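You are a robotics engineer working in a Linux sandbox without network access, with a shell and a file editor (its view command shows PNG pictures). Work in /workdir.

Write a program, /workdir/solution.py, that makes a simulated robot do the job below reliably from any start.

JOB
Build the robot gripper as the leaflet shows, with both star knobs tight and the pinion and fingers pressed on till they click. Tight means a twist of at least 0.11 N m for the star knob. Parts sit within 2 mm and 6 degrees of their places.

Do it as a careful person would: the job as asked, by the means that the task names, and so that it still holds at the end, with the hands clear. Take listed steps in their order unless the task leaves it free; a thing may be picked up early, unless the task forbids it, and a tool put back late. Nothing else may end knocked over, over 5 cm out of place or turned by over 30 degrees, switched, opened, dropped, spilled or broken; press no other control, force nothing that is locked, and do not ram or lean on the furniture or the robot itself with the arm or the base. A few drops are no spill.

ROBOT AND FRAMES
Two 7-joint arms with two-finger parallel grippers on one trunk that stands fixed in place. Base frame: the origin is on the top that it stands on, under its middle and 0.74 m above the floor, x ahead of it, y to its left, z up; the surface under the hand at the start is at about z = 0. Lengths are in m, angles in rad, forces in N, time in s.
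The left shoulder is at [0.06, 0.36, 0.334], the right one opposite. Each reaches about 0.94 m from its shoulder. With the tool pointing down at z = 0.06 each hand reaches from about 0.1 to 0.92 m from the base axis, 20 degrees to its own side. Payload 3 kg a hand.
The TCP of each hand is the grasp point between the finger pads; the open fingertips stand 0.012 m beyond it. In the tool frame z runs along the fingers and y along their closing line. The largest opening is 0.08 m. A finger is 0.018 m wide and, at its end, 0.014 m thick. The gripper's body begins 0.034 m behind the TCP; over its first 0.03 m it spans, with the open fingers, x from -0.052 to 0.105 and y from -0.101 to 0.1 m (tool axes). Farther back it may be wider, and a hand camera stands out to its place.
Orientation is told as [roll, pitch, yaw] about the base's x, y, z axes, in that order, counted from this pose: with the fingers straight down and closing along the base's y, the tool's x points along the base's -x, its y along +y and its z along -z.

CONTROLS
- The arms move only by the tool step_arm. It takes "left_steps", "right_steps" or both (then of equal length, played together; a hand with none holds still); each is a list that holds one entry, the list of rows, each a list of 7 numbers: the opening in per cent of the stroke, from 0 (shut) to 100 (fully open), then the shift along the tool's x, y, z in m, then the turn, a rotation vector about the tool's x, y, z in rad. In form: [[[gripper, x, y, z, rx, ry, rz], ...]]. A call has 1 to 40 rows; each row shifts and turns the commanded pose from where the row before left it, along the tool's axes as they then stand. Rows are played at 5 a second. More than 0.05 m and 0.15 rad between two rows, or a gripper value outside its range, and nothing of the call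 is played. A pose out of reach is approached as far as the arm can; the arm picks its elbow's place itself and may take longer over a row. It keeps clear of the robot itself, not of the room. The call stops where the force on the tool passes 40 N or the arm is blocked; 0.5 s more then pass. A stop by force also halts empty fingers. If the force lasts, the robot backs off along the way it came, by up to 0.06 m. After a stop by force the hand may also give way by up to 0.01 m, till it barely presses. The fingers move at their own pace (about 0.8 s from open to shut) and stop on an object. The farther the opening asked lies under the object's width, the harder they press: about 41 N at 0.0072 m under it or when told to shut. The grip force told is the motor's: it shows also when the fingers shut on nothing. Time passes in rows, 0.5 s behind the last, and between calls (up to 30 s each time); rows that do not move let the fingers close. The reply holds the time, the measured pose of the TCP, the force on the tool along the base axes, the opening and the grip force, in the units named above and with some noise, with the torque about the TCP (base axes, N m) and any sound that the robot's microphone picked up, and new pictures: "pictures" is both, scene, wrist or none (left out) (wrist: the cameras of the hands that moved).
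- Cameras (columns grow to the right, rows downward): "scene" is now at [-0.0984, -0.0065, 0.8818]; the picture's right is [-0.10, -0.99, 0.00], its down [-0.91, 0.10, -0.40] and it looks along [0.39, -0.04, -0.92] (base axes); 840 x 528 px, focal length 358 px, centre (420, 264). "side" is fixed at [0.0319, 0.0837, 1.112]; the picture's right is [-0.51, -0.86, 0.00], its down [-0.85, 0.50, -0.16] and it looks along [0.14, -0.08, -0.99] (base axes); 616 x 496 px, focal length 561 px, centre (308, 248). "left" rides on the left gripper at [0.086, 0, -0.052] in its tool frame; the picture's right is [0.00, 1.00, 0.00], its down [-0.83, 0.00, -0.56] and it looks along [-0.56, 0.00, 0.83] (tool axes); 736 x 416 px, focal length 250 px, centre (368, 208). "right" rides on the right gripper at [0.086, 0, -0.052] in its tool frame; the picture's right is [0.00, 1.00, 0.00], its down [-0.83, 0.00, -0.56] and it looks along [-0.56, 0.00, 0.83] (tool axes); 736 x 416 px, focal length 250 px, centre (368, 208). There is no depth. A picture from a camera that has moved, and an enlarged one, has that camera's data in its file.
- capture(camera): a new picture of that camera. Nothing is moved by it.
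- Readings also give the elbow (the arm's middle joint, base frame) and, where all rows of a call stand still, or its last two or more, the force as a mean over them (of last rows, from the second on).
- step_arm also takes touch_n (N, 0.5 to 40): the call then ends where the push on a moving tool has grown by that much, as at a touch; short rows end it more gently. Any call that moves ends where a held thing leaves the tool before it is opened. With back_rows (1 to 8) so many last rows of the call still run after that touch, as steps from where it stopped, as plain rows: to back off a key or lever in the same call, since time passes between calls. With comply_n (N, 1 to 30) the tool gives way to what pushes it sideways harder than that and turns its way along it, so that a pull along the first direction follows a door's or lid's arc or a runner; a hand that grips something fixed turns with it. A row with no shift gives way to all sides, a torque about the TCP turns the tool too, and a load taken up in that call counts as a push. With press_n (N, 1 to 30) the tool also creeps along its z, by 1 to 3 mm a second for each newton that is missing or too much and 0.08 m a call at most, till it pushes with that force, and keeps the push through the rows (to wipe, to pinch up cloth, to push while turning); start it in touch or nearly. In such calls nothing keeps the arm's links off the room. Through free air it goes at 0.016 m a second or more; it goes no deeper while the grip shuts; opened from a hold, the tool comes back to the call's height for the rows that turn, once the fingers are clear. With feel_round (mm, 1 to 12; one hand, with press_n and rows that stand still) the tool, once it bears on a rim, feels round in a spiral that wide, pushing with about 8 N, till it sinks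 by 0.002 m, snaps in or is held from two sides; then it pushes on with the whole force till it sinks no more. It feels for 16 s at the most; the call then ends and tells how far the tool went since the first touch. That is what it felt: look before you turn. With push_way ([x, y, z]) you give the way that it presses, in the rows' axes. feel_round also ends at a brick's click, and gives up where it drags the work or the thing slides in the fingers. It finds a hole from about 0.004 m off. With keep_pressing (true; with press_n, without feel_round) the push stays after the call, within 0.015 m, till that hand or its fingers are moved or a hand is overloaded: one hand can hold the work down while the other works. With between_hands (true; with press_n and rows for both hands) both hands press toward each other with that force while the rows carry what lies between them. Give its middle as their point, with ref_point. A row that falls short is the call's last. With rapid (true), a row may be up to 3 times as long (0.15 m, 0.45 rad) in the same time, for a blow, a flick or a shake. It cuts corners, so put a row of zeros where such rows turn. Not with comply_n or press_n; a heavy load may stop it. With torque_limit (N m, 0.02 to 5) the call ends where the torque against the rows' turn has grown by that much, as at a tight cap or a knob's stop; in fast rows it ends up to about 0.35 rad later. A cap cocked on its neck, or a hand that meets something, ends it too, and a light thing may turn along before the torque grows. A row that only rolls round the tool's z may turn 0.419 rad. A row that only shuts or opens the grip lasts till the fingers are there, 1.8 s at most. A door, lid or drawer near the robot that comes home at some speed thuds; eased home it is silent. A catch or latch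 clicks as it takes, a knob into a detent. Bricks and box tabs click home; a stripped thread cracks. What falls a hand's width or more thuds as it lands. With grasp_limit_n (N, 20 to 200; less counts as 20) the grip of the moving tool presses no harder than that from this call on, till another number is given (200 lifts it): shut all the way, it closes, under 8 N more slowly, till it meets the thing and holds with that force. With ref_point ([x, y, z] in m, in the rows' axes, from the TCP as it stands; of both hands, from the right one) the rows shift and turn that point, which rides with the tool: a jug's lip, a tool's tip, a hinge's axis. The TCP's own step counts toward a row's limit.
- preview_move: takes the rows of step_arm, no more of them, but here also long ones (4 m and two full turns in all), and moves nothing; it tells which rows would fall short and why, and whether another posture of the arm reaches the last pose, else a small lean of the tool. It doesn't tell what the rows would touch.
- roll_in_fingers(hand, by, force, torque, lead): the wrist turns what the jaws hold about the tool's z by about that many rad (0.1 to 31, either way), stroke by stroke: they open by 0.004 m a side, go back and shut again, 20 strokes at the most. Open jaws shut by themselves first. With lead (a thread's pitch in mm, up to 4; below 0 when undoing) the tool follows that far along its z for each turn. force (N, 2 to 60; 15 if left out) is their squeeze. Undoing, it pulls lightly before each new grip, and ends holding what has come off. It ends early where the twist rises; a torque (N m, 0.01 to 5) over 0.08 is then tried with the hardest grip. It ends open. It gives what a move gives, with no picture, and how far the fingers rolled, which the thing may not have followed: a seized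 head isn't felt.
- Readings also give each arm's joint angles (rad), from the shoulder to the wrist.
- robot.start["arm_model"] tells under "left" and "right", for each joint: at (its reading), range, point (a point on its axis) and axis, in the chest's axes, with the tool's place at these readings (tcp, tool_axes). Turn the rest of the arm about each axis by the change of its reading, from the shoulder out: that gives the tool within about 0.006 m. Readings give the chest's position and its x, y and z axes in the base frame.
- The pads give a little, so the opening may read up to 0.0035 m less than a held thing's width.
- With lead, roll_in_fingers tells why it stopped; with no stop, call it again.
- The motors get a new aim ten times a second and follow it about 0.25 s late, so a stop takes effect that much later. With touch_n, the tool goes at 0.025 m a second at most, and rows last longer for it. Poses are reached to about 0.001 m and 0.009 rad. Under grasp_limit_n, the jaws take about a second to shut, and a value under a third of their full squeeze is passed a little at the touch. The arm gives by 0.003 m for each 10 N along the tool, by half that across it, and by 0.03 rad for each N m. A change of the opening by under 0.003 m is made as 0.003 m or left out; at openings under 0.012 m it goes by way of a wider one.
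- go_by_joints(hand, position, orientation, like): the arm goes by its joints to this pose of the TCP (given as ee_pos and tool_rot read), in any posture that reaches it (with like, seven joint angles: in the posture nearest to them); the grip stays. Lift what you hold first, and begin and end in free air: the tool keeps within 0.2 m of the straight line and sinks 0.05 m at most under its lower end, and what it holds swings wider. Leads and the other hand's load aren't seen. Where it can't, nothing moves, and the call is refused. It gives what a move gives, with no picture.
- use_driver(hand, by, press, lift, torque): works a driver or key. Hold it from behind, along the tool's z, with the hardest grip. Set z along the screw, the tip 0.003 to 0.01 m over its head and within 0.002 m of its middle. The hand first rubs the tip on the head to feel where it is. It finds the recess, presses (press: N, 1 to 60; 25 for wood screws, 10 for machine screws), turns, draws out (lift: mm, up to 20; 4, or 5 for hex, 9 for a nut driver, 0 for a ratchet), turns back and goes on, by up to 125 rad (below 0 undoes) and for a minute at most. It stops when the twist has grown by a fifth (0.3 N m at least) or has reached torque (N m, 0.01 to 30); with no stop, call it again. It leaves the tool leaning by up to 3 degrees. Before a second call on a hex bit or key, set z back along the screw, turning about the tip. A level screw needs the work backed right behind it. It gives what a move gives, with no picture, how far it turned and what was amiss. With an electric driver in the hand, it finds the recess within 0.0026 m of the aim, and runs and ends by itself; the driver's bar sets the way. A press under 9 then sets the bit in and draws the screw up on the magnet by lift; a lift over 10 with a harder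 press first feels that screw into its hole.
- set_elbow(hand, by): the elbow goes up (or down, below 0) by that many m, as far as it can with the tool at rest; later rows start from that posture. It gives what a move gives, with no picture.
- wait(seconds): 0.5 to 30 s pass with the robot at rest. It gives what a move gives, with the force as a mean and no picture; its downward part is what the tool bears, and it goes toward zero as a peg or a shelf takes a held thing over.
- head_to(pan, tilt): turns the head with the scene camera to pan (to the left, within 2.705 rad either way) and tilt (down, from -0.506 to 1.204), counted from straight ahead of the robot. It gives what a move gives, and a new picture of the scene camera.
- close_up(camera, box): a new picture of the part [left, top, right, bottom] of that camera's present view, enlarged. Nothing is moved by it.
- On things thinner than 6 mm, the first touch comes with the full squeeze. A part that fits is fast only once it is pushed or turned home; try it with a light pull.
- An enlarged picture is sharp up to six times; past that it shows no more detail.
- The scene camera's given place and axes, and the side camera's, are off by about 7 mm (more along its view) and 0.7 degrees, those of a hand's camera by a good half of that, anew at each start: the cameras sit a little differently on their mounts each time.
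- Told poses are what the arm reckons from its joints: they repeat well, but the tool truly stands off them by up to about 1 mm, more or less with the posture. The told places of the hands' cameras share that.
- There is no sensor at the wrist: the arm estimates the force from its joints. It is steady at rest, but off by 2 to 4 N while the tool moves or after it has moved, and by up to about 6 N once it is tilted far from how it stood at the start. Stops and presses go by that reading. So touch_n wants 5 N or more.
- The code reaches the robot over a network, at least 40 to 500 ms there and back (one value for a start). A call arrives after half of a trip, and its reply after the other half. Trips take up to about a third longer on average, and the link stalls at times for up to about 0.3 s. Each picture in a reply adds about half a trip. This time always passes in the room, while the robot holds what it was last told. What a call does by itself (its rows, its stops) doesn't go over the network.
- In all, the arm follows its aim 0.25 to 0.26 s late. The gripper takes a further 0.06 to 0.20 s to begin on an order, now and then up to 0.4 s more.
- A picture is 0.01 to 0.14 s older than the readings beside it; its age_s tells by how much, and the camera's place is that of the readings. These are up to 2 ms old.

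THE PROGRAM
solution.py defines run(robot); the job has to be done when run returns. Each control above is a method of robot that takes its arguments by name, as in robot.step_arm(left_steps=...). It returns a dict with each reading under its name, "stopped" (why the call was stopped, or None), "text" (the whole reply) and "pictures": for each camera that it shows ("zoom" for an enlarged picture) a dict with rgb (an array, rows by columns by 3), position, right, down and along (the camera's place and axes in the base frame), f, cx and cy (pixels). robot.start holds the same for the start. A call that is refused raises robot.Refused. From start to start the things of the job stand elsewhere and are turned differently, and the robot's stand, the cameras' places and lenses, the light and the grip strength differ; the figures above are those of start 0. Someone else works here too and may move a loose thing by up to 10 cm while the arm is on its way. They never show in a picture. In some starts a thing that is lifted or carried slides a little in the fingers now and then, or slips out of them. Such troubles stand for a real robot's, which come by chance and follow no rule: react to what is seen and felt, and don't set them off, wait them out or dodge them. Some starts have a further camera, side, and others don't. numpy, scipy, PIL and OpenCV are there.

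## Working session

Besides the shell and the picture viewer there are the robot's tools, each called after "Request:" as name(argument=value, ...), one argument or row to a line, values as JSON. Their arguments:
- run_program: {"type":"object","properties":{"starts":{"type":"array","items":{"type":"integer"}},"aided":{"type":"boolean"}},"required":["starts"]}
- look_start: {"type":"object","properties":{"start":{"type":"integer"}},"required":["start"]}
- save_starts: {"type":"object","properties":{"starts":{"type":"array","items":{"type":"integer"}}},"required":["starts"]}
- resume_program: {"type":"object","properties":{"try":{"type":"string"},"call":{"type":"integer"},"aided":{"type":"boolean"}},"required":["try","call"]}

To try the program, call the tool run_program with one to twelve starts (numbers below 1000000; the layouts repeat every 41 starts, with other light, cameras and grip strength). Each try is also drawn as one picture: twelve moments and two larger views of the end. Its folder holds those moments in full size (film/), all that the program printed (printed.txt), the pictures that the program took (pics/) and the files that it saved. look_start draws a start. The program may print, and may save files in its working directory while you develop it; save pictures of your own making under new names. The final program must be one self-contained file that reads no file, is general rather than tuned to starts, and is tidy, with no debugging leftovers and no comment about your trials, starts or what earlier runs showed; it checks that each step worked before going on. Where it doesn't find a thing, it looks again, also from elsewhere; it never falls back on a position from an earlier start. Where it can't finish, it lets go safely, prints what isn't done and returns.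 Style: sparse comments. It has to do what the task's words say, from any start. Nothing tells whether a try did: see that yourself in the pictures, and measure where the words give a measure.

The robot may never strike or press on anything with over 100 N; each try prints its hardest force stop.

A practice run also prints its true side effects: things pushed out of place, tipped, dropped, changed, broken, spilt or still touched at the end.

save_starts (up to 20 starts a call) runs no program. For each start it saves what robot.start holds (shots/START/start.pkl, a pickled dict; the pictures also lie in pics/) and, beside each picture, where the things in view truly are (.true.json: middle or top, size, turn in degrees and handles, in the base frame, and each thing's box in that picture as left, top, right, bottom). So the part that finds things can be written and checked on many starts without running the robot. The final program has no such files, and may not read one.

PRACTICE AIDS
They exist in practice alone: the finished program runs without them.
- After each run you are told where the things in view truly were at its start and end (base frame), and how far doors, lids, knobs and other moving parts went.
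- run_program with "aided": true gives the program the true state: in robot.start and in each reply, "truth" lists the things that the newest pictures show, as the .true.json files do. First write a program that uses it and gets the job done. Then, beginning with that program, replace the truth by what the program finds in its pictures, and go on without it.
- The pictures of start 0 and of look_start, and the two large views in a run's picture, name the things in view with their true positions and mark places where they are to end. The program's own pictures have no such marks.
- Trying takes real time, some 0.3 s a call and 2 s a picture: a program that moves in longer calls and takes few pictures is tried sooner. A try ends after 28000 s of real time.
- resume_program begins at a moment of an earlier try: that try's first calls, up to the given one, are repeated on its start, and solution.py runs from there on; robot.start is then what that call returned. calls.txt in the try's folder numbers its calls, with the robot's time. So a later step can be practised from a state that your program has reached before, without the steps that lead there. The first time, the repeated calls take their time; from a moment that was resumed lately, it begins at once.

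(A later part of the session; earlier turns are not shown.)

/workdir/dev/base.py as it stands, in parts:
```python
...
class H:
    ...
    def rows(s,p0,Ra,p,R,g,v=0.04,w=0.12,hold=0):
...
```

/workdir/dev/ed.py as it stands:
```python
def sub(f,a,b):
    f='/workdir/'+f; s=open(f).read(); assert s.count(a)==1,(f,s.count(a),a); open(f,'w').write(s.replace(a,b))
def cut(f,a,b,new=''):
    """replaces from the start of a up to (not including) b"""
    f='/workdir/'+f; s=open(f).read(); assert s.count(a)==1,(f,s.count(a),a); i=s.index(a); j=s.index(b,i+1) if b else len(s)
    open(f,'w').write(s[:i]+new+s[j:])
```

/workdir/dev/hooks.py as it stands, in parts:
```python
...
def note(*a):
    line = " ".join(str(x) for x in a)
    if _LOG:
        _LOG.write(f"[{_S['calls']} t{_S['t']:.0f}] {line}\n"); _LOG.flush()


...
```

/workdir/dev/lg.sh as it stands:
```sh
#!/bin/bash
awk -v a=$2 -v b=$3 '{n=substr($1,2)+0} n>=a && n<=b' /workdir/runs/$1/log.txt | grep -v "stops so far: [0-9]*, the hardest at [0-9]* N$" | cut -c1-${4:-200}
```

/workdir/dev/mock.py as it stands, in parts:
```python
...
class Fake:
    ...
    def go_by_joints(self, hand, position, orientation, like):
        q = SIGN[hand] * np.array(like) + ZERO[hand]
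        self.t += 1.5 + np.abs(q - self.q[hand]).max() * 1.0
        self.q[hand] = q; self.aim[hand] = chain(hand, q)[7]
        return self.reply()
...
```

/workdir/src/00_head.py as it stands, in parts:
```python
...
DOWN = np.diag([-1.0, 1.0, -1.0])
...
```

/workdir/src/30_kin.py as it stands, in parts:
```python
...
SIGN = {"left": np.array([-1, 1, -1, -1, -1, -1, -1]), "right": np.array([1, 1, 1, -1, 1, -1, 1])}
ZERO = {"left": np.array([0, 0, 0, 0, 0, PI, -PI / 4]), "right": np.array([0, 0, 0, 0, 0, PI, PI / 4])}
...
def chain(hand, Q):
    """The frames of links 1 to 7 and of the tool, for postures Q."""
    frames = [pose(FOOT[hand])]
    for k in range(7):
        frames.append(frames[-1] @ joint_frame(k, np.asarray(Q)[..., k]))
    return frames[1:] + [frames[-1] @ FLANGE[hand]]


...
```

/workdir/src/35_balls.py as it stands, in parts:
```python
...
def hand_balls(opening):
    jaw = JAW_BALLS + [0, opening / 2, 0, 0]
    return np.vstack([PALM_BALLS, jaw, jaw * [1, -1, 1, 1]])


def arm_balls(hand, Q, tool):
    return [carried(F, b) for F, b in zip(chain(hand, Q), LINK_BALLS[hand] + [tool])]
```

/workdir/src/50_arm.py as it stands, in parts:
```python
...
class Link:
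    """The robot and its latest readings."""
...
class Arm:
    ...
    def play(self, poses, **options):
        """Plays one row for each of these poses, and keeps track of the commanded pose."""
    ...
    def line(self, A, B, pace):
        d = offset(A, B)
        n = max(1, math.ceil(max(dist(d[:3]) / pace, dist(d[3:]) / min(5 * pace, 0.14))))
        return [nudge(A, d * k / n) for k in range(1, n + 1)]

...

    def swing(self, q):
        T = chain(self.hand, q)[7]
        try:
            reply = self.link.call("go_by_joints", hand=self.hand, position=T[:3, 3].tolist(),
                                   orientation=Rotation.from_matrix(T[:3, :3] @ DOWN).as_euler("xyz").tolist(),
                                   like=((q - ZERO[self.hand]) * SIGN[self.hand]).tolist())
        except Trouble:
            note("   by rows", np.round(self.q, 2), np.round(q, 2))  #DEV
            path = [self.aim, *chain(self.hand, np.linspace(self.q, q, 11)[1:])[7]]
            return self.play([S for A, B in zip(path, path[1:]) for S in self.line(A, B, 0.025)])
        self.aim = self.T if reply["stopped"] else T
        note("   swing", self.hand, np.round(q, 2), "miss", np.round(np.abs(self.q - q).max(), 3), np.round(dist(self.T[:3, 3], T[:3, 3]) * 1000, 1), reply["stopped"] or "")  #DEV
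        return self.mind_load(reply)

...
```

```bash
cd /workdir; grep -h "by rows" runs/03[1-7]_*/log.txt | wc -l; grep -c "swing" runs/03[1-7]_*/log.txt | awk -F: '{s+=$2} END{print s}'; grep "by rows" runs/03[1-7]_*/log.txt | sed 's/runs.//; s/.log.txt//' | cut -c1-170 | grep -v 037_start200; cat src/30_kin.py
```

```text
121
10158
031_start43:[111 t247]    by rows [-0.69  0.42 -0.33 -2.03 -0.19  3.11 -0.41] [-0.39  1.21 -1.05 -1.66  0.19  2.1  -2.1 ]
031_start43:[113 t254]    by rows [-0.88  0.7  -0.41 -1.66 -0.59  1.94 -1.69] [-0.87  0.7  -0.42 -1.66 -0.59  1.93 -1.7 ]
031_start43:[116 t262]    by rows [-0.37  1.16 -1.03 -1.44  0.12  1.85 -2.02] [-0.39  1.21 -1.05 -1.66  0.19  2.1  -2.1 ]
031_start43:[126 t285]    by rows [-0.21  0.96 -0.99 -1.93  2.42  2.99  0.89] [-0.25  1.14 -1.08 -2.05  2.57  2.7   0.8 ]
031_start43:[178 t391]    by rows [-1.08  0.55 -0.32 -2.24  0.04  3.17 -0.42] [-1.01  0.61 -0.39 -2.21  0.02  3.26 -0.35]
031_start43:[462 t1173]    by rows [-1.08  0.3  -0.62 -2.64 -2.54  3.45  0.17] [-0.49  0.12 -0.14 -2.76 -1.47  3.14 -0.19]
031_start43:[463 t1179]    by rows [ 0.35  0.3  -0.93 -2.57 -2.09  3.37  0.57] [ 0.11 -0.06  0.34 -2.87 -0.39  2.84 -0.56]
031_start43:[560 t1619]    by rows [ 0.4  -0.08 -1.07 -2.49  2.11  3.66 -0.71] [ 0.13  0.06 -0.5  -2.59  1.49  2.76  0.14]
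031_start45:[602 t1541]    by rows [ 0.11  0.28  0.64 -2.64  2.59  3.46  1.44] [ 0.47  0.1   0.45 -2.62  1.31  3.    1.65]
031_start45:[604 t1546]    by rows [-0.37  0.66  1.35 -2.39  1.9   3.59  0.79] [ 0.12  0.47  0.76 -2.43  0.9   3.16  0.69]
031_start47:[443 t1234]    by rows [ 0.39  0.37 -0.98 -2.73 -2.64  3.66  0.06] [ 0.94 -0.19 -0.49 -2.74 -1.32  2.83 -0.01]
031_start47:[603 t1543]    by rows [-0.69  0.09  0.7  -2.62  2.8   3.54 -1.14] [ 0.07 -0.13  0.39 -2.77  1.5   3.08 -0.59]
031_start48:[609 t1529]    by rows [-0.64  0.23  0.6  -2.71  2.66  3.42  1.13] [ 0.19  0.12  0.32 -2.6   1.33  2.96  1.49]
031_start48:[611 t1534]    by rows [-0.77  0.7   1.34 -2.38  1.92  3.58  0.61] [-0.15  0.43  0.75 -2.51  0.92  3.19  0.53]
031_start52:[26 t51]    by rows [-1.49 -0.29  0.97 -2.68 -2.77  3.67 -0.11] [-1.6  -0.22  1.06 -2.8  -2.72  3.63 -0.15]
031_start52:[46 t97]    by rows [-0.01 -0.09 -0.77 -2.76  0.44  2.73  1.59] [ 0.78 -0.01 -1.52 -2.55  0.49  3.04  0.46]
031_start52:[660 t1597]    by rows [ 0.68  0.36  0.63 -2.37 -0.69  2.11 -2.59] [ 0.96  0.63  0.34 -1.95 -0.4   1.38  0.75]
031_start53:[79 t145]    by rows [-0.54  0.25 -0.81 -2.66 -2.61  3.51 -0.88] [-0.37  0.34 -0.8  -2.46 -1.03  3.01  0.83]
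031_start53:[173 t306]    by rows [-0.61  0.23  0.76 -2.7   2.62  3.46 -0.95] [-0.73  0.27  0.27 -2.48  1.37  3.01 -0.65]
031_start53:[175 t311]    by rows [-1.55  0.71  1.14 -2.26  1.92  3.54 -1.49] [-1.14  0.32  0.63 -2.49  0.97  3.09 -1.2 ]
031_start53:[177 t314]    by rows [-1.58  0.8   1.18 -2.15  1.95  3.65 -2.44] [-1.16  0.36  0.65 -2.44  0.99  3.15 -1.67]
031_start53:[502 t1341]    by rows [-0.39  0.39 -0.22 -2.23  0.04  2.07  2.23] [-0.04  0.36 -0.23 -2.43 -0.66  1.78 -1.1 ]
031_start62:[421 t944]    by rows [ 0.8   0.2  -0.6  -2.41  0.11  2.46  0.45] [ 1.68  0.86 -1.27 -2.67  0.26  3.21  0.89]
031_start64:[516 t1460]    by rows [-0.47  0.41 -0.23 -2.19  0.    2.06  2.18] [-0.81  0.49 -0.07 -2.16  0.64  1.59 -0.5 ]
031_start71:[559 t1491]    by rows [-0.1   0.04 -0.53 -2.81 -0.78  2.45  1.91] [-0.04  0.26 -0.28 -2.61 -0.73  1.85 -1.05]
031_start81:[491 t1309]    by rows [ 0.63  0.08  0.59 -2.85 -0.3   2.05  0.75] [ 0.8   0.33  0.36 -2.28 -0.02  1.87 -2.2 ]
031_start81:[507 t1345]    by rows [ 0.79  0.39  0.39 -2.26 -0.07  2.08 -2.14] [ 0.99  0.53  0.29 -2.12 -0.36  1.47  0.75]
032_start55:[65 t181]    by rows [ 0.08  0.3   0.91 -2.51  2.43  3.65 -1.84] [ 0.36  0.21  0.58 -2.57  1.17  3.2  -1.35]
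032_start55:[540 t1611]    by rows [-0.11  0.22 -0.24 -2.52 -0.5   2.31  1.88] [-0.09  0.52 -0.08 -2.1  -0.13  1.49 -0.9 ]
032_start56:[211 t460]    by rows [-0.69  0.08 -0.46 -2.72  0.31  2.27  2.5 ] [-0.36  0.2  -0.4  -2.64 -0.55  2.12 -1.1 ]
032_start57:[611 t1556]    by rows [ 0.75  0.54  0.42 -2.05  0.12  2.1  -1.8 ] [ 0.82  0.86  0.32 -1.55  0.34  1.39  1.3 ]
032_start58:[677 t1588]    by rows [ 0.92  0.37  0.34 -2.27 -0.31  2.07 -2.42] [ 1.07  0.51  0.25 -2.14 -0.31  1.48  0.75]
032_start63:[393 t1041]    by rows [ 0.18  0.09  0.63 -2.46  2.59  3.24  1.03] [ 0.47  0.27  0.42 -2.25  1.22  2.86  0.14]
032_start70:[66 t158]    by rows [ 1.44  0.11 -0.74 -2.41 -2.64  3.34  0.38] [ 0.85  0.26 -0.01 -2.34 -1.56  2.94 -1.09]
032_start70:[67 t161]    by rows [ 1.8   0.6  -0.98 -2.05 -2.41  3.42  0.09] [ 0.99  0.44 -0.08 -2.16 -1.37  2.94 -1.28]
032_start70:[69 t166]    by rows [ 1.7   0.63 -0.64 -1.86 -2.3   3.33 -0.06] [ 0.98  0.51  0.04 -2.07 -1.38  2.93 -1.3 ]
032_start70:[70 t169]    by rows [ 1.77  0.88 -0.88 -1.7  -2.25  3.56  0.  ] [ 1.16  0.24 -0.1  -2.2  -0.8   2.87 -1.85]
032_start70:[72 t172]    by rows [ 1.72  0.65 -0.75 -1.57 -2.86  3.71  0.48] [ 1.29  0.76 -0.28 -1.46 -1.51  2.96  0.39]
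032_start70:[73 t179]    by rows [ 1.61  1.33 -1.23 -0.75 -2.27  3.71  2.01] [ 1.31  1.07 -0.58 -0.99 -1.28  3.13  1.2 ]
032_start72:[489 t1298]    by rows [ 0.06 -0.03  0.31 -2.87  0.19  2.44 -2.23] [ 0.41  0.4   0.15 -2.34  0.    1.56  0.85]
032_start72:[629 t1565]    by rows [-0.    0.4  -0.19 -2.22 -0.22  2.12  1.99] [-0.18  0.45 -0.05 -2.24 -0.19  1.55 -0.9 ]
034_start105:[425 t1047]    by rows [ 1.53  0.07 -0.75 -2.78 -2.49  3.67  0.5 ] [ 1.18  0.34 -0.23 -2.28 -1.36  3.01 -0.02]
034_start106:[111 t270]    by rows [-0.18  0.2  -0.68 -2.6  -1.25  3.18  0.3 ] [-0.45  0.37 -0.81 -2.48 -2.53  3.61  0.05]
034_start106:[657 t1865]    by rows [ 0.33  0.68  1.05 -2.26 -1.23  1.92 -2.76] [ 1.01  0.48  0.16 -2.07 -0.44  1.29  0.6 ]
034_start77:[43 t120]    by rows [ 0.32  0.1  -0.45 -2.79  2.37  3.45 -1.75] [-0.01  0.03 -0.25 -2.81  0.98  3.02  0.02]
034_start77:[44 t123]    by rows [-1.3   0.39  0.98 -2.39  2.54  3.49 -1.73] [-0.8   0.07  0.43 -2.69  1.15  3.08 -0.04]
034_start77:[45 t126]    by rows [-1.41  0.38  0.98 -2.31  2.5   3.45 -1.58] [-0.87  0.17  0.46 -2.57  1.05  3.02  0.11]
034_start77:[46 t129]    by rows [-1.42  0.56  1.02 -2.16  2.44  3.53 -1.51] [-1.    0.18  0.58 -2.57  0.84  3.14  0.24]
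034_start77:[48 t132]    by rows [-1.34  0.48  0.95 -2.16  2.34  3.51 -1.43] [-1.14  0.21  0.5  -2.51  1.32  3.03  0.66]
034_start77:[49 t135]    by rows [-1.67  0.55  1.   -2.16  2.5   3.45 -0.77] [-1.33  0.15  0.53 -2.5   1.37  2.91  1.02]
034_start77:[50 t138]    by rows [-1.97  0.65  1.19 -2.15  2.46  3.49 -0.39] [-1.48  0.2   0.62 -2.5   1.35  2.93  1.21]
034_start77:[52 t142]    by rows [-1.96  0.64  1.29 -2.11  2.39  3.57  0.05] [-1.46  0.28  0.66 -2.48  1.34  3.06  1.4 ]
034_start77:[55 t147]    by rows [-1.81  0.59  1.2  -2.15  2.19  3.54  0.51] [-1.27  0.25  0.49 -2.51  1.1   3.03  1.48]
034_start77:[56 t150]    by rows [-1.87  0.75  1.19 -2.19  2.03  3.61  0.28] [-1.26  0.2   0.63 -2.59  0.89  3.1   1.55]
034_start77:[57 t152]    by rows [-1.72  0.65  1.19 -2.24  2.03  3.61  0.19] [-1.2   0.18  0.45 -2.61  1.11  3.11  1.25]
034_start77:[58 t155]    by rows [-1.86  0.58  1.16 -2.33  1.97  3.56  0.17] [-1.42  0.17  0.56 -2.66  0.81  3.12  1.41]
034_start77:[160 t350]    by rows [ 0.41  0.23 -0.71 -2.68 -2.66  3.47 -0.55] [ 0.    0.07 -0.35 -2.75 -1.33  3.1   0.45]
034_start80:[308 t823]    by rows [ 0.24  0.31  0.62 -2.61  2.55  3.47  1.57] [ 0.43  0.04  0.45 -2.8   1.36  3.12  0.26]
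034_start80:[428 t1299]    by rows [-0.39  0.28 -0.33 -2.42  0.3   2.14  2.43] [ 0.03  0.28 -0.19 -2.57 -1.08  1.92 -1.1 ]
035_start79:[65 t134]    by rows [ 0.82 -0.27  0.16 -2.83 -2.7   3.52 -0.07] [ 1.06 -0.03  0.11 -2.64 -1.87  2.86  0.71]
035_start79:[97 t196]    by rows [ 0.39  0.22 -0.77 -2.66 -2.67  3.49 -1.91] [ 0.6   0.2  -0.21 -2.59 -1.4   3.08 -0.73]
036_start201:[347 t823]    by rows [-0.74  0.81 -0.44 -2.    0.76  3.34  2.32] [-0.27  0.04 -0.29 -2.6   0.34  1.97 -0.55]
036_start201:[517 t1334]    by rows [ 0.01  0.14 -0.48 -2.65  0.45  2.25  2.55] [ 0.22  0.23 -0.2  -2.42 -0.43  1.57 -1.05]
036_start202:[112 t226]    by rows [ 0.36  0.23 -0.74 -2.65 -2.68  3.49 -1.9 ] [ 0.32  0.21  0.04 -2.61 -1.5   3.08 -2.22]
036_start202:[547 t1386]    by rows [-0.09  0.06  0.16 -2.73 -0.03  2.39 -2.35] [ 0.18  0.2  -0.11 -2.62  0.54  1.79  0.95]
036_start203:[292 t790]    by rows [ 0.23  0.31  0.62 -2.61  2.56  3.47  1.54] [ 0.42  0.05  0.44 -2.79  1.35  3.11  0.22]
036_start203:[404 t1264]    by rows [ 0.61 -0.07  0.02 -2.85 -2.23  3.43  0.84] [ 0.7   0.32  0.17 -2.23 -1.08  2.59  0.97]
036_start204:[425 t1214]    by rows [ 0.64  0.08  0.57 -2.85 -0.3   2.06  0.75] [ 0.57  0.22  0.43 -2.46 -0.11  1.93 -2.3 ]
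036_start210:[313 t499]    by rows [ 0.86  0.23 -0.7  -2.63 -2.72  3.51 -0.61] [ 0.09  0.19 -0.45 -2.56 -1.33  3.08 -0.38]
036_start210:[580 t1409]    by rows [ 0.36  0.28  0.87 -2.55 -0.69  2.36 -2.59] [ 1.08  0.52  0.25 -2.1  -0.3   1.46  0.75]
036_start214:[445 t1320]    by rows [-0.56  0.65 -0.71 -1.91  0.12  2.44  0.69] [-0.74  0.96 -0.34 -1.36 -0.26  1.27 -1.3 ]
036_start222:[50 t110]    by rows [ 0.13  0.15 -0.5  -2.72 -2.73  3.67  1.23] [ 0.3   0.19  0.03 -2.67 -1.26  3.36  0.61]
036_start222:[51 t115]    by rows [ 0.24  0.2   0.08 -2.65 -1.35  3.34  0.7 ] [ 0.47  0.24  0.55 -2.63  0.21  3.05  0.  ]
036_start222:[519 t1351]    by rows [ 0.2   0.33 -0.78 -2.48  0.85  2.17  2.65] [-0.18  0.45 -0.05 -2.24 -0.19  1.55 -0.9 ]
036_start231:[46 t112]    by rows [ 0.67  0.25 -1.01 -2.57  2.16  3.64 -1.73] [ 0.4   0.2  -0.99 -2.67  0.81  3.33 -0.62]
036_start231:[47 t115]    by rows [ 0.27  0.24 -0.81 -2.47  1.7   3.31 -1.46] [ 0.13  0.15 -0.97 -2.77 -0.55  3.03  0.5 ]
036_start233:[527 t1312]    by rows [-0.14  0.47 -1.08 -2.22  0.89  1.41  2.8 ] [ 0.06 -0.17  0.03 -2.79 -0.4   1.45 -1.  ]
036_start236:[429 t1284]    by rows [ 0.56 -0.03 -0.19 -2.87  0.18  2.45 -2.21] [ 0.41  0.4   0.15 -2.34  0.    1.56  0.85]
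036_start236:[467 t1367]    by rows [-0.74  0.49 -0.48 -2.2  -0.38  2.13 -1.41] [-0.85  0.87 -0.37 -1.39 -0.16  1.6   1.75]
036_start239:[425 t1175]    by rows [ 0.8   0.32  0.43 -2.4   0.29  2.26 -1.85] [ 0.8   0.92  0.37 -1.45  0.32  1.36  1.35]
036_start239:[463 t1248]    by rows [ 0.27  0.07  0.67 -2.68 -2.58  3.61  2.27] [ 0.52  0.23  0.59 -2.57 -1.29  3.31  1.36]
036_start239:[464 t1251]    by rows [ 0.82  0.25  0.3  -2.37 -2.01  3.37  2.14] [ 0.77  0.4   0.51 -2.45  0.01  3.01  0.45]
036_start239:[465 t1254]    by rows [ 1.46  0.63 -0.36 -1.92 -2.3   3.71  2.85] [ 1.12  0.51  0.07 -2.18 -1.15  3.36  1.65]
036_start239:[466 t1257]    by rows [ 1.12  0.55  0.06 -2.01 -1.8   3.36  2.31] [ 0.77  0.4   0.51 -2.45  0.01  3.01  0.45]
036_start239:[467 t1260]    by rows [ 1.49  0.64 -0.39 -1.91 -2.28  3.72  2.85] [ 1.13  0.52  0.06 -2.18 -1.14  3.37  1.65]
036_start239:[468 t1263]    by rows [ 1.08  0.55  0.1  -2.01 -1.81  3.34  2.31] [ 0.77  0.4   0.51 -2.45  0.01  3.01  0.45]
036_start239:[469 t1266]    by rows [ 1.47  0.63 -0.37 -1.91 -2.3   3.71  2.86] [ 1.12  0.51  0.07 -2.18 -1.15  3.36  1.65]
036_start239:[470 t1268]    by rows [ 1.12  0.55  0.06 -2.01 -1.79  3.36  2.3 ] [ 0.77  0.4   0.51 -2.45  0.01  3.01  0.45]
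036_start239:[472 t1271]    by rows [ 1.46  0.63 -0.36 -1.91 -2.3   3.71  2.85] [ 1.26  0.5  -0.08 -2.18 -1.31  3.4   2.08]
036_start239:[473 t1275]    by rows [ 1.27  0.54 -0.09 -2.   -1.87  3.41  2.66] [ 1.06  0.38  0.21 -2.44 -0.31  3.09  1.3 ]
036_start239:[474 t1277]    by rows [ 1.96  0.73 -0.87 -1.98 -1.61  3.71  2.84] [ 1.1   0.18  0.13 -2.67 -0.14  3.17  1.16]
036_start239:[491 t1311]    by rows [-0.64  0.16 -0.23 -2.64 -0.22  2.1  -0.96] [-0.38  0.07 -0.44 -2.68 -0.2   2.    2.2 ]
037_start231:[49 t116]    by rows [-0.91  0.09 -0.54 -2.89 -2.11  3.54 -1.08] [-0.82  0.09 -0.31 -2.79 -1.05  3.16 -0.56]
037_start231:[412 t992]    by rows [-0.06  0.06 -1.   -2.74 -2.52  3.67  0.81] [ 0.28  0.12 -0.33 -2.62 -1.49  3.18  0.12]
037_start231:[565 t1528]    by rows [-0.41  0.89 -0.96 -1.86  0.55  1.8   1.74] [-0.68  0.77 -0.45 -1.62 -0.3   1.35 -1.35]
037_start247:[346 t887]    by rows [-0.8   1.3  -0.84 -0.94  0.34  1.35 -1.52] [-0.27  0.65 -0.71 -1.99 -0.32  2.68  0.75]
037_start247:[529 t1484]    by rows [ 0.12  0.22 -0.15 -2.58 -0.33  1.99  0.6 ] [ 0.1   0.14  0.27 -2.56  0.23  2.   -2.15]
037_start254:[122 t229]    by rows [ 0.1   0.15 -0.9  -2.57 -2.36  3.53 -1.17] [ 0.26  0.27 -1.11 -2.61 -1.27  3.18 -0.05]
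037_start256:[91 t191]    by rows [-0.27  0.19 -0.09 -2.54  0.13  2.32  2.46] [-0.64  0.25 -0.14 -2.54  0.69  1.89 -0.55]
037_start256:[453 t1058]    by rows [ 0.08  0.26  1.18 -2.5   2.36  3.16  0.8 ] [ 0.34  0.42  0.77 -2.26  1.23  2.92  0.15]
037_start256:[476 t1113]    by rows [ 0.76  0.47  0.34 -1.95  0.04  1.89 -2.  ] [ 0.87  1.15  0.58 -0.9  -0.32  1.12  1.1 ]
037_start256:[488 t1153]    by rows [ 1.09  0.46  0.   -2.22  0.26  3.23  0.56] [ 0.36  0.84  0.95 -1.71 -0.84  1.8  -1.71]
037_start256:[715 t1836]    by rows [-0.47  0.19 -0.14 -2.55  0.31  2.21  2.54] [ 0.15  0.41 -0.26 -2.33 -0.51  1.71 -1.1 ]
037_start259:[47 t103]    by rows [-1.12  0.18  0.32 -2.71  2.66  3.65  2.07] [-0.85  0.13  0.13 -2.67  1.52  3.09  0.94]
037_start259:[458 t1221]    by rows [ 0.79  0.46  0.34 -1.96 -0.38  1.93 -2.6 ] [ 1.19  0.43  0.13 -2.25 -0.72  1.66  0.5 ]
037_start259:[493 t1289]    by rows [ 0.79  0.39  0.42 -2.28  0.21  2.2  -1.85] [ 0.29  0.34  0.32 -2.49  0.96  1.92  1.15]
037_start260:[51 t111]    by rows [ 0.08  0.32  0.92 -2.49  2.42  3.66  1.31] [ 0.32  0.23  0.59 -2.56  1.16  3.21  0.21]
037_start260:[443 t1206]    by rows [-0.78  0.39 -0.4  -2.07  0.18  1.95  2.29] [-0.75  0.98 -0.39 -1.33 -0.24  1.31 -1.35]

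# ---------------------------------------------------------------- the arms

DH = [(0, 0.334, 0), (0, 0, -PI / 2), (0, 0.316, PI / 2), (0.0825, 0, PI / 2),
      (-0.0825, 0.384, -PI / 2), (0, 0, PI / 2), (0.088, 0, PI / 2)]
FLANGE = {"left": at(z=207.2, yaw=-3 * PI / 4), "right": at(z=207.2, yaw=3 * PI / 4)}
FOOT = {"left": np.array([0.06, 0.36, 0.0]), "right": np.array([0.06, -0.36, 0.0])}
SIGN = {"left": np.array([-1, 1, -1, -1, -1, -1, -1]), "right": np.array([1, 1, 1, -1, 1, -1, 1])}
ZERO = {"left": np.array([0, 0, 0, 0, 0, PI, -PI / 4]), "right": np.array([0, 0, 0, 0, 0, PI, PI / 4])}
LOW = np.array([-2.862, -1.728, -2.862, -3.037, -2.862, 0.018, -2.862])
HIGH = np.array([2.862, 1.728, 2.862, -0.105, 2.862, 3.717, 2.862])
FULL_STROKE = 3.2


def joint_frame(k, q):
    a, d, alpha = DH[k]
    c, s, ca, sa = np.cos(q), np.sin(q), math.cos(alpha), math.sin(alpha)
    T = np.zeros(np.shape(q) + (4, 4))
    T[..., 0, 0], T[..., 0, 1], T[..., 0, 3] = c, -s, a
    T[..., 1, 0], T[..., 1, 1], T[..., 1, 2], T[..., 1, 3] = s * ca, c * ca, -sa, -sa * d
    T[..., 2, 0], T[..., 2, 1], T[..., 2, 2], T[..., 2, 3] = s * sa, c * sa, ca, ca * d
    T[..., 3, 3] = 1
    return T


def chain(hand, Q):
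    """The frames of links 1 to 7 and of the tool, for postures Q."""
    frames = [pose(FOOT[hand])]
    for k in range(7):
        frames.append(frames[-1] @ joint_frame(k, np.asarray(Q)[..., k]))
    return frames[1:] + [frames[-1] @ FLANGE[hand]]


def postures(hand, T, q7=np.linspace(-2.8, 2.8, 113), margin=0.03):
    """All postures that reach the tool pose T, one family member for each angle of the last joint."""
    T6 = T @ inv(FLANGE[hand]) @ np.linalg.inv(joint_frame(6, q7))
    w = T6[:, :3, 3] - FOOT[hand] - [0, 0, DH[0][1]]
    upper, fore = math.hypot(0.316, 0.0825), math.hypot(0.384, 0.0825)
    with np.errstate(invalid="ignore"):
        q4 = np.arccos((upper ** 2 + fore ** 2 - (w ** 2).sum(1)) / (2 * upper * fore))
        q4 -= PI + math.atan2(0.0825, 0.316) + math.atan2(0.0825, 0.384)
        # The shoulder as seen from links 5 and 6.
        sx = 0.0825 - 0.0825 * np.cos(q4) - 0.316 * np.sin(q4)
        sz = -0.384 - 0.316 * np.cos(q4) + 0.0825 * np.sin(q4)
        v = -np.einsum("nji,nj->ni", T6[:, :3, :3], w)
        q5 = np.arcsin(v[:, 2] / sx)
    found = []
    for a5 in (q5, wrap(PI - q5)):
        q6 = (np.arctan2(sz, sx * np.cos(a5)) - np.arctan2(v[:, 1], v[:, 0]) + 1) % (2 * PI) - 1
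        R3 = (T6[:, :3, :3] @ np.swapaxes(joint_frame(3, q4) @ joint_frame(4, a5) @ joint_frame(5, q6), 1, 2)[:, :3, :3])
        for s in (1, -1):
            q1 = np.arctan2(s * R3[:, 1, 2], s * R3[:, 0, 2])
            q3 = np.arctan2(s * R3[:, 2, 1], -s * R3[:, 2, 0])
            found.append(np.c_[q1, s * np.arccos(np.clip(R3[:, 2, 2], -1, 1)), q3, q4, a5, q6, q7])
    Q = np.vstack(found)
    return Q[((Q > LOW + margin) & (Q < HIGH - margin)).all(1)]


def apart(hand, a, b):
    """How far the joints stand apart in two postures, at the most."""
    return np.linalg.norm((np.array(chain(hand, a)) - chain(hand, b))[:, :3, 3], axis=1).max()


def nearest(hand, T, q):
    """The posture for T that is most like q, in a list that is empty if there is none."""
    family = postures(hand, T)
    return list(family[np.argsort(np.linalg.norm(family - q, axis=1))[:1]])
```

```bash
cd /workdir; cat build.py; cat dev/x10.py | head -30; sed -n 40,46p runs/037_start200/calls.txt | cut -c1-200
```

```text
"""build.py [final] [extra files]: concatenates src into solution.py"""
import glob, sys
final = 'final' in sys.argv
text = ''.join(open(f).read() for f in sorted(glob.glob('/workdir/src/[0-9]*.py')))
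if final:
    text = ''.join(l for l in text.splitlines(True) if '#DEV' not in l)
else:
    text += open('/workdir/dev/hooks.py').read()
    for f in sys.argv[1:]:
        text += '\n\n' + open(f).read()
compile(text, 'solution.py', 'exec')
open('/workdir/solution.py', 'w').write(text)
print(len(text.splitlines()), 'lines')
_S["cap"] = 3000
def _sink(self, arm, seat):
    kind = arm.load.kind
    fit, goal = FITS[kind], self.body.T @ seat @ inv(arm.hold)
    rng = np.random.default_rng(1)
    def where(): return mm(offset(goal, arm.T)[:3])
    for k in range(15):
        x, y = (0, 0) if k < 3 else rng.uniform(-0.8, 0.8, 2)
        aim = goal @ at(x, y)
        arm.settle(lifted(aim, (fit.meets + 2) * MM))
        arm.glide(lifted(aim, fit.lowest * MM), np.clip(fit.meets / 16, 0.7, 1.5) * MM, touch_n=fit.touch)
        first, t0, how, text = where(), _S["t"], "-", ""
        if arm.T[2, 3] - goal[2, 3] > fit.inside * MM:
            how = "WFC"[k % 3]
            if how == "W":
                ring = [arm.aim @ at(r * math.cos(a), r * math.sin(a)) for a, r in zip(np.arange(14) * PI / 3, np.linspace(0.7, 1.5, 14))]
                text = tell(arm.play([arm.aim] * 2 + ring + [arm.aim] * 2, press_n=7))
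            elif how == "F":
                text = tell(arm.play([arm.aim] * 2, press_n=9, feel_round=2))
            else:
                text = tell(arm.play([arm.aim] * 10, press_n=11, comply_n=2))
        say(kind, round(x, 1), round(y, 1), first, how, where(), "t", round(_S["t"] - t0), text[:260])
        arm.aim = arm.T
        arm.glide(lifted(arm.T, (fit.meets + 3) * MM + goal[2, 3] - arm.T[2, 3]), 0.003)
        if k % 3 == 2:
            before = self.body.T
            self.identify(arm, self.body) if False else None
    arm.rise(0.05); self.identify(arm, self.body); say("body moved", mm(offset(before, self.body.T)))
    raise SystemError("done")
Builder.sink = _sink
40 104.9 s step_arm
41 105.0 s close_up
42 107.2 s step_arm
43 110.9 s step_arm
44 113.8 s step_arm
45 116.6 s step_arm
46 119.5 s step_arm
```

```bash
cd /workdir; cat > dev/x11.py <<'E'
def run(robot):
    link = Link(robot)
    arm = Arm(link, "left"); arm.opening = 0.0
    def go(q, like=True):
        T = chain("left", q)[7]
        kw = dict(like=((q - ZERO["left"]) * SIGN["left"]).tolist()) if like else {}
        try:
            r = robot.go_by_joints(hand="left", position=T[:3, 3].tolist(), orientation=Rotation.from_matrix(T[:3, :3] @ DOWN).as_euler("xyz").tolist(), **kw)
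            link.now = r
            return True
        except robot.Refused as e:
            return False
    q0 = arm.q.copy(); q1 = np.array([0.05, 0.03, -0.31, -2.81, 0.99, 3.01, 0.01])
    for f in np.linspace(0, 1, 11):
        q = q0 + f * (q1 - q0); T = chain("left", q)[7]
        print(round(f, 1), np.round(T[:3, 3], 3), np.round(T[:3, 2], 2), "low", round(min((b[:, 2] - b[:, 3]).min() for b in arm_balls("left", q, hand_balls(0.056))[4:]), 3))
    for f in (1.0, 0.9, 0.8, 0.7, 0.6, 0.5, 0.4, 0.3, 0.2):
        q = q0 + f * (q1 - q0); ok = go(q)
        print("from 0 to", f, ok, np.round(arm.q - q, 2) if ok else "")
        if ok:
            back = go(q0); print("   back", back, np.round(arm.q - q0, 2))
            if not back: break
    for f in np.linspace(0.1, 1, 10):
        q = q0 + f * (q1 - q0); ok = go(q)
        print("step to", round(f, 1), ok, np.round(arm.q - q, 2))
    print("back at once", go(q0), np.round(arm.q - q0, 2))
E
python build.py dev/x11.py
```

```text
2604 lines
```

Request:
resume_program(
  try="037_start200",
  call=42,
  aided=true,
)

```text
start 200: the program ran to its end; ended at 129 s after 24 calls; force stops 0; side effects: gr body is still touched; picture: runs/038_start200/film.png
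truly, at the start (base frame, m): gripper body middle [0.275, 0.218, 0.03], turned -89.0 degrees; servo middle [0.433, 0.083, 0.021], turned 75.0 degrees; slotted cover middle [0.425, -0.135, 0.015], turned -90.0 degrees; toothed rack middle [0.361, 0.12, 0.018], turned -135.0 degrees; spacer middle [0.491, -0.087, 0.009], turned 26.0 degrees; finger tip middle [0.343, -0.028, 0.014], turned -65.0 degrees; toothed rack middle [0.243, 0.415, 0.018], turned -56.0 degrees; spacer middle [0.297, -0.013, 0.009], turned 155.0 degrees; finger tip middle [0.099, -0.023, 0.014], turned -176.0 degrees; pinion middle [0.162, 0.09, 0.004], turned -175.0 degrees; star knob middle [0.227, -0.055, 0.007], turned -142.0 degrees; gripper finger middle [0.28, -0.151, 0.007], turned 122.0 degrees; star knob middle [0.36, 0.044, 0.007], turned 179.0 degrees; gripper finger middle [0.046, -0.207, 0.007], turned 173.0 degrees; leaflet middle [0.624, 0.05, 0.133], turned -90.0 degrees; thumb nut middle [0.3, 0.56, 0.007], turned -90.0 degrees
truly, at the end (base frame, m): gripper body middle [0.416, 0.213, 0.105], turned -112.0 degrees; servo middle [0.433, 0.083, 0.021], turned 75.0 degrees; slotted cover middle [0.425, -0.135, 0.015], turned -90.0 degrees; toothed rack middle [0.361, 0.12, 0.018], turned -135.0 degrees; spacer middle [0.491, -0.087, 0.009], turned 26.0 degrees; finger tip middle [0.343, -0.028, 0.014], turned -65.0 degrees; toothed rack middle [0.243, 0.415, 0.018], turned -56.0 degrees; spacer middle [0.297, -0.013, 0.009], turned 155.0 degrees; finger tip middle [0.099, -0.023, 0.014], turned -176.0 degrees; pinion middle [0.162, 0.09, 0.004], turned -175.0 degrees; star knob middle [0.227, -0.055, 0.007], turned -142.0 degrees; gripper finger middle [0.28, -0.151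, 0.007], turned 122.0 degrees; star knob middle [0.36, 0.044, 0.007], turned 179.0 degrees; gripper finger middle [0.046, -0.207, 0.007], turned 173.0 degrees; leaflet middle [0.624, 0.05, 0.133], turned -90.0 degrees; carton of orange filament middle [0.46, -0.426, 0.105], turned -85.0 degrees
0.0 [0.276 0.218 0.104] [ 0.01 -0.26 -0.97] low 0.091
0.1 [0.294 0.206 0.104] [ 0.07 -0.26 -0.96] low 0.088
0.2 [0.311 0.197 0.105] [ 0.12 -0.24 -0.96] low 0.086
0.3 [0.329 0.191 0.105] [ 0.17 -0.22 -0.96] low 0.085
0.4 [0.347 0.188 0.106] [ 0.21 -0.19 -0.96] low 0.084
0.5 [0.363 0.187 0.107] [ 0.24 -0.16 -0.96] low 0.084
0.6 [0.377 0.189 0.107] [ 0.26 -0.12 -0.96] low 0.085
0.7 [0.39  0.193 0.108] [ 0.27 -0.08 -0.96] low 0.085
0.8 [0.401 0.198 0.109] [ 0.28 -0.04 -0.96] low 0.086
0.9 [0.409 0.204 0.109] [ 0.27  0.   -0.96] low 0.087
1.0 [0.415 0.212 0.109] [ 0.25  0.04 -0.97] low 0.089
from 0 to 1.0 False 
from 0 to 0.9 False 
from 0 to 0.8 False 
from 0 to 0.7 False 
from 0 to 0.6 False 
from 0 to 0.5 False 
from 0 to 0.4 True [-0.01  0.01  0.01  0.    0.   -0.    0.  ]
   back True [-0.07 -0.    0.07 -0.   -0.02  0.    0.01]
from 0 to 0.3 True [ 0.03  0.01 -0.03  0.    0.01 -0.   -0.01]
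   back True [-0.03 -0.    0.04 -0.01 -0.03  0.    0.03]
from 0 to 0.2 True [-0.   -0.    0.    0.    0.    0.   -0.01]
   back True [-0.17 -0.01  0.19 -0.01 -0.07  0.01  0.08]
step to 0.1 True [-0.08 -0.01  0.1  -0.01 -0.06  0.01  0.08]
step to 0.2 True [ 0.02 -0.   -0.02 -0.01 -0.01 -0.01  0.02]
step to 0.3 True [ 0.02  0.02 -0.03  0.03  0.12  0.   -0.13]
step to 0.4 True [-0.05  0.01  0.03  0.04  0.18  0.   -0.19]
step to 0.5 True [-0.11  0.    0.11  0.01  0.05  0.01 -0.05]
step to 0.6 True [-0.09 -0.01  0.09 -0.01 -0.03  0.01  0.03]
step to 0.7 True [-0.05  0.    0.06  0.01  0.04  0.   -0.03]
step to 0.8 True [-0.01 -0.    0.01 -0.   -0.02 -0.    0.02]
step to 0.9 True [ 0.03  0.   -0.02  0.01  0.05  0.   -0.04]
step to 1.0 True [ 0.07  0.   -0.07  0.    0.02 -0.   -0.02]
back at once False [-0.31 -0.07  0.19 -0.02 -1.38 -0.43  1.77]
```

```bash
cd /workdir; python - <<'E'
import sys; sys.path.insert(0,'dev')
from ed import *
sub('src/50_arm.py', '''    def swing(self, q):
        T = chain(self.hand, q)[7]
''', '''    def swing(self, q, split=True):
        """Goes to a posture by the joints; where that is refused, in short stages, or else by rows."""
        T = chain(self.hand, q)[7]
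''')
sub('src/50_arm.py', '''            note("   by rows", np.round(self.q, 2), np.round(q, 2))  #DEV
            path = [self.aim, *chain(self.hand, np.linspace(self.q, q, 11)[1:])[7]]
            return self.play([S for A, B in zip(path, path[1:]) for S in self.line(A, B, 0.025)])
''', '''            note("   split" if split else "   by rows", np.round(self.q, 2), np.round(q, 2))  #DEV
            stages = np.linspace(self.q, q, 6)[1:]
            if not split:
                path = [self.aim, *chain(self.hand, stages)[7]]
                return self.play([S for A, B in zip(path, path[1:]) for S in self.line(A, B, 0.025)])
            for stage in stages:
                reply = self.swing(stage, False)
                if reply["stopped"]:
                    break
            return reply
''')
E
python build.py; dev/lg.sh 037_start256 228 300 170 | grep -v "rows\|swing"
```

```text
2584 lines
[228 t430] identify body right [np.float64(0.55)] [-0.3 -0.2  0. ] up [0. 0. 1.] z 0.0
[228 t430]   member rack 0.54 [1.7 0.  3.  0.  0.  1. ]
[231 t434] identify body right [np.float64(0.55)] [-0.3 -0.1 -0. ] up [0. 0. 1.] z -0.0
[231 t434]   member rack 0.48 [0.7 0.1 3.2 0.  0.  4.4]
[233 t440] identify body right [np.float64(0.56)] [0.3 0.2 0. ] up [0. 0. 1.] z 0.0
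[233 t440]   member rack 0.54 [ 0.4 -0.1  1.   0.   0.   2.3]
[233 t440] ## fitting a spacer
[236 t445] identify spacer right [np.float64(0.73), np.float64(0.73)] [-0.5 -1.9  0. ] up [0. 0. 1.] z -0.4
[238 t449]   low 0.16 [-0.8 -2.   0.   0.   0.   0. ] joint [-1.  -0.1  1.   0.   0.   0. ]
[239 t451] TROUBLE Trouble("the jaws didn't get hold of the spacer") 
[245 t457] identify spacer right [np.float64(0.11), np.float64(0.29)] [ -6.9 -46.2  -3.8] up [0.998 0.065 0.   ] z 6.0
[247 t462] identify spacer right [np.float64(0.72), np.float64(0.73)] [2.2 0.6 0.4] up [0. 0. 1.] z -0.0
[249 t467]   low 0.85 [ 0.5 -0.   0.   0.   0.   0. ] joint [ 0.2  0.2 -0.3  0.   0.   0. ]
[251 t468]   shut spacer 0.011 0.76 [ 0.1 -0.4  0.   0.   0.   0. ] hold [ 0.3 -0.4  0.8 -0.9  0.4  1.5]
[254 t472] identify body right [np.float64(0.54)] [ 0.   0.2 -0.2] up [0. 0. 1.] z -0.2
[256 t477]   held spacer 0.67 0.71 0.1 [ 0.4  0.  -0.2 -0.1  5.1  0. ] w 0.011
[257 t477]   low 0.45 [ 0.1 -0.1  0.   0.   0.  -0.9] joint [ 0.  -0.   0.1  0.   0.  -0.2]
[259 t485]   in spacer 0 0 [-0.1  0.4  2.2 -0.9 -1.6  0.5] [-1.2 -0.6  0.9]
[262 t487] identify body right [np.float64(0.54)] [-0.5  0.2 -0.2] up [0. 0. 1.] z -0.2
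[262 t487]   member spacer 0.59 [   0.1   -0.1   -0.4    0.     0.  -785.4]
[262 t487] ## fitting a spacer
[262 t487]   shift spacer 91 0 0 []
[262 t487]   shift body 270 287 4 [np.float64(1.8), np.float64(3.0), np.float64(1.8), np.float64(6.9), np.float64(2.0)]
[265 t500] identify body right [np.float64(0.51)] [0.4 0.  0.4] up [0. 0. 1.] z 0.1
[267 t505]   low 0.45 [ 0.2  0.2  0.   0.   0.  -0.8] joint [ 0.1  0.1 -0.   0.   0.   0.5]
[269 t507]   shut body 0.0557 0.43 [-0.   0.1  0.   0.   0.  -2.4] hold [ 0.3 -0.4  0.1 -2.4 -1.7 -0.7]
[272 t515]       > step_arm {'touch_n': 10} stopped in row 12 (right hand): the force on the tool changed by as much as was asked; the commanded pose now lies on the row'
[273 t516]       > step_arm {'touch_n': 6} stopped in row 4 (right hand): the force on the tool changed by as much as was asked; the commanded pose now lies on the row's 
[273 t516]   put body [  0.1  -0.3 -18.1   7.4  -5.7   0.5] height 18.1 [-1.  -0.5 -2. ]
[273 t516] TROUBLE Trouble('something is in the way under the body') 
[278 t527]       > step_arm {'touch_n': 6} stopped in row 11 (right hand): the force on the tool changed by as much as was asked; the commanded pose now lies on the row's
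[278 t527]   put body [-0.  -0.1 -1.6  6.4  0.3 -5.1] height 1.6 [-0.3  0.1 -0.3]
[280 t529]   shift spacer 91 242 6 [np.float64(17.2), np.float64(17.4), np.float64(17.6), np.float64(17.3), np.float64(17.8)]
[283 t535] identify spacer right [np.float64(0.1)] [2.2 2.1 0. ] up [0.998 0.065 0.   ] z 6.0
[283 t535] TROUBLE Lost("the spacer isn't where it was") 
[283 t535] search spacer [ 0.323 -0.009  0.   ]
[287 t538]   seen spacer 0.51 [0.427 0.017 0.009] up [0. 0. 1.] 0
[291 t544] identify spacer right [np.float64(0.73), np.float64(0.73), np.float64(0.02)] [1.4 0.4 0. ] up [0. 0. 1.] z -0.4
[292 t544]   refit leaflet 0.76 [-2. -4. -5.]
[294 t549]   low 0.81 [-0.1  0.1  0.   0.   0.   0. ] joint [-0.  0. -0.  0.  0.  0.]
[296 t551]   shut spacer 0.0108 0.72 [ 0.  -0.6  0.   0.   0.   0. ] hold [ 0.4 -0.4  0.8  0.9 -5.1 -2.4]
[299 t554] identify body right [np.float64(0.5)] [-0.4 -0.1  0.4] up [0. 0. 1.] z 0.4
```

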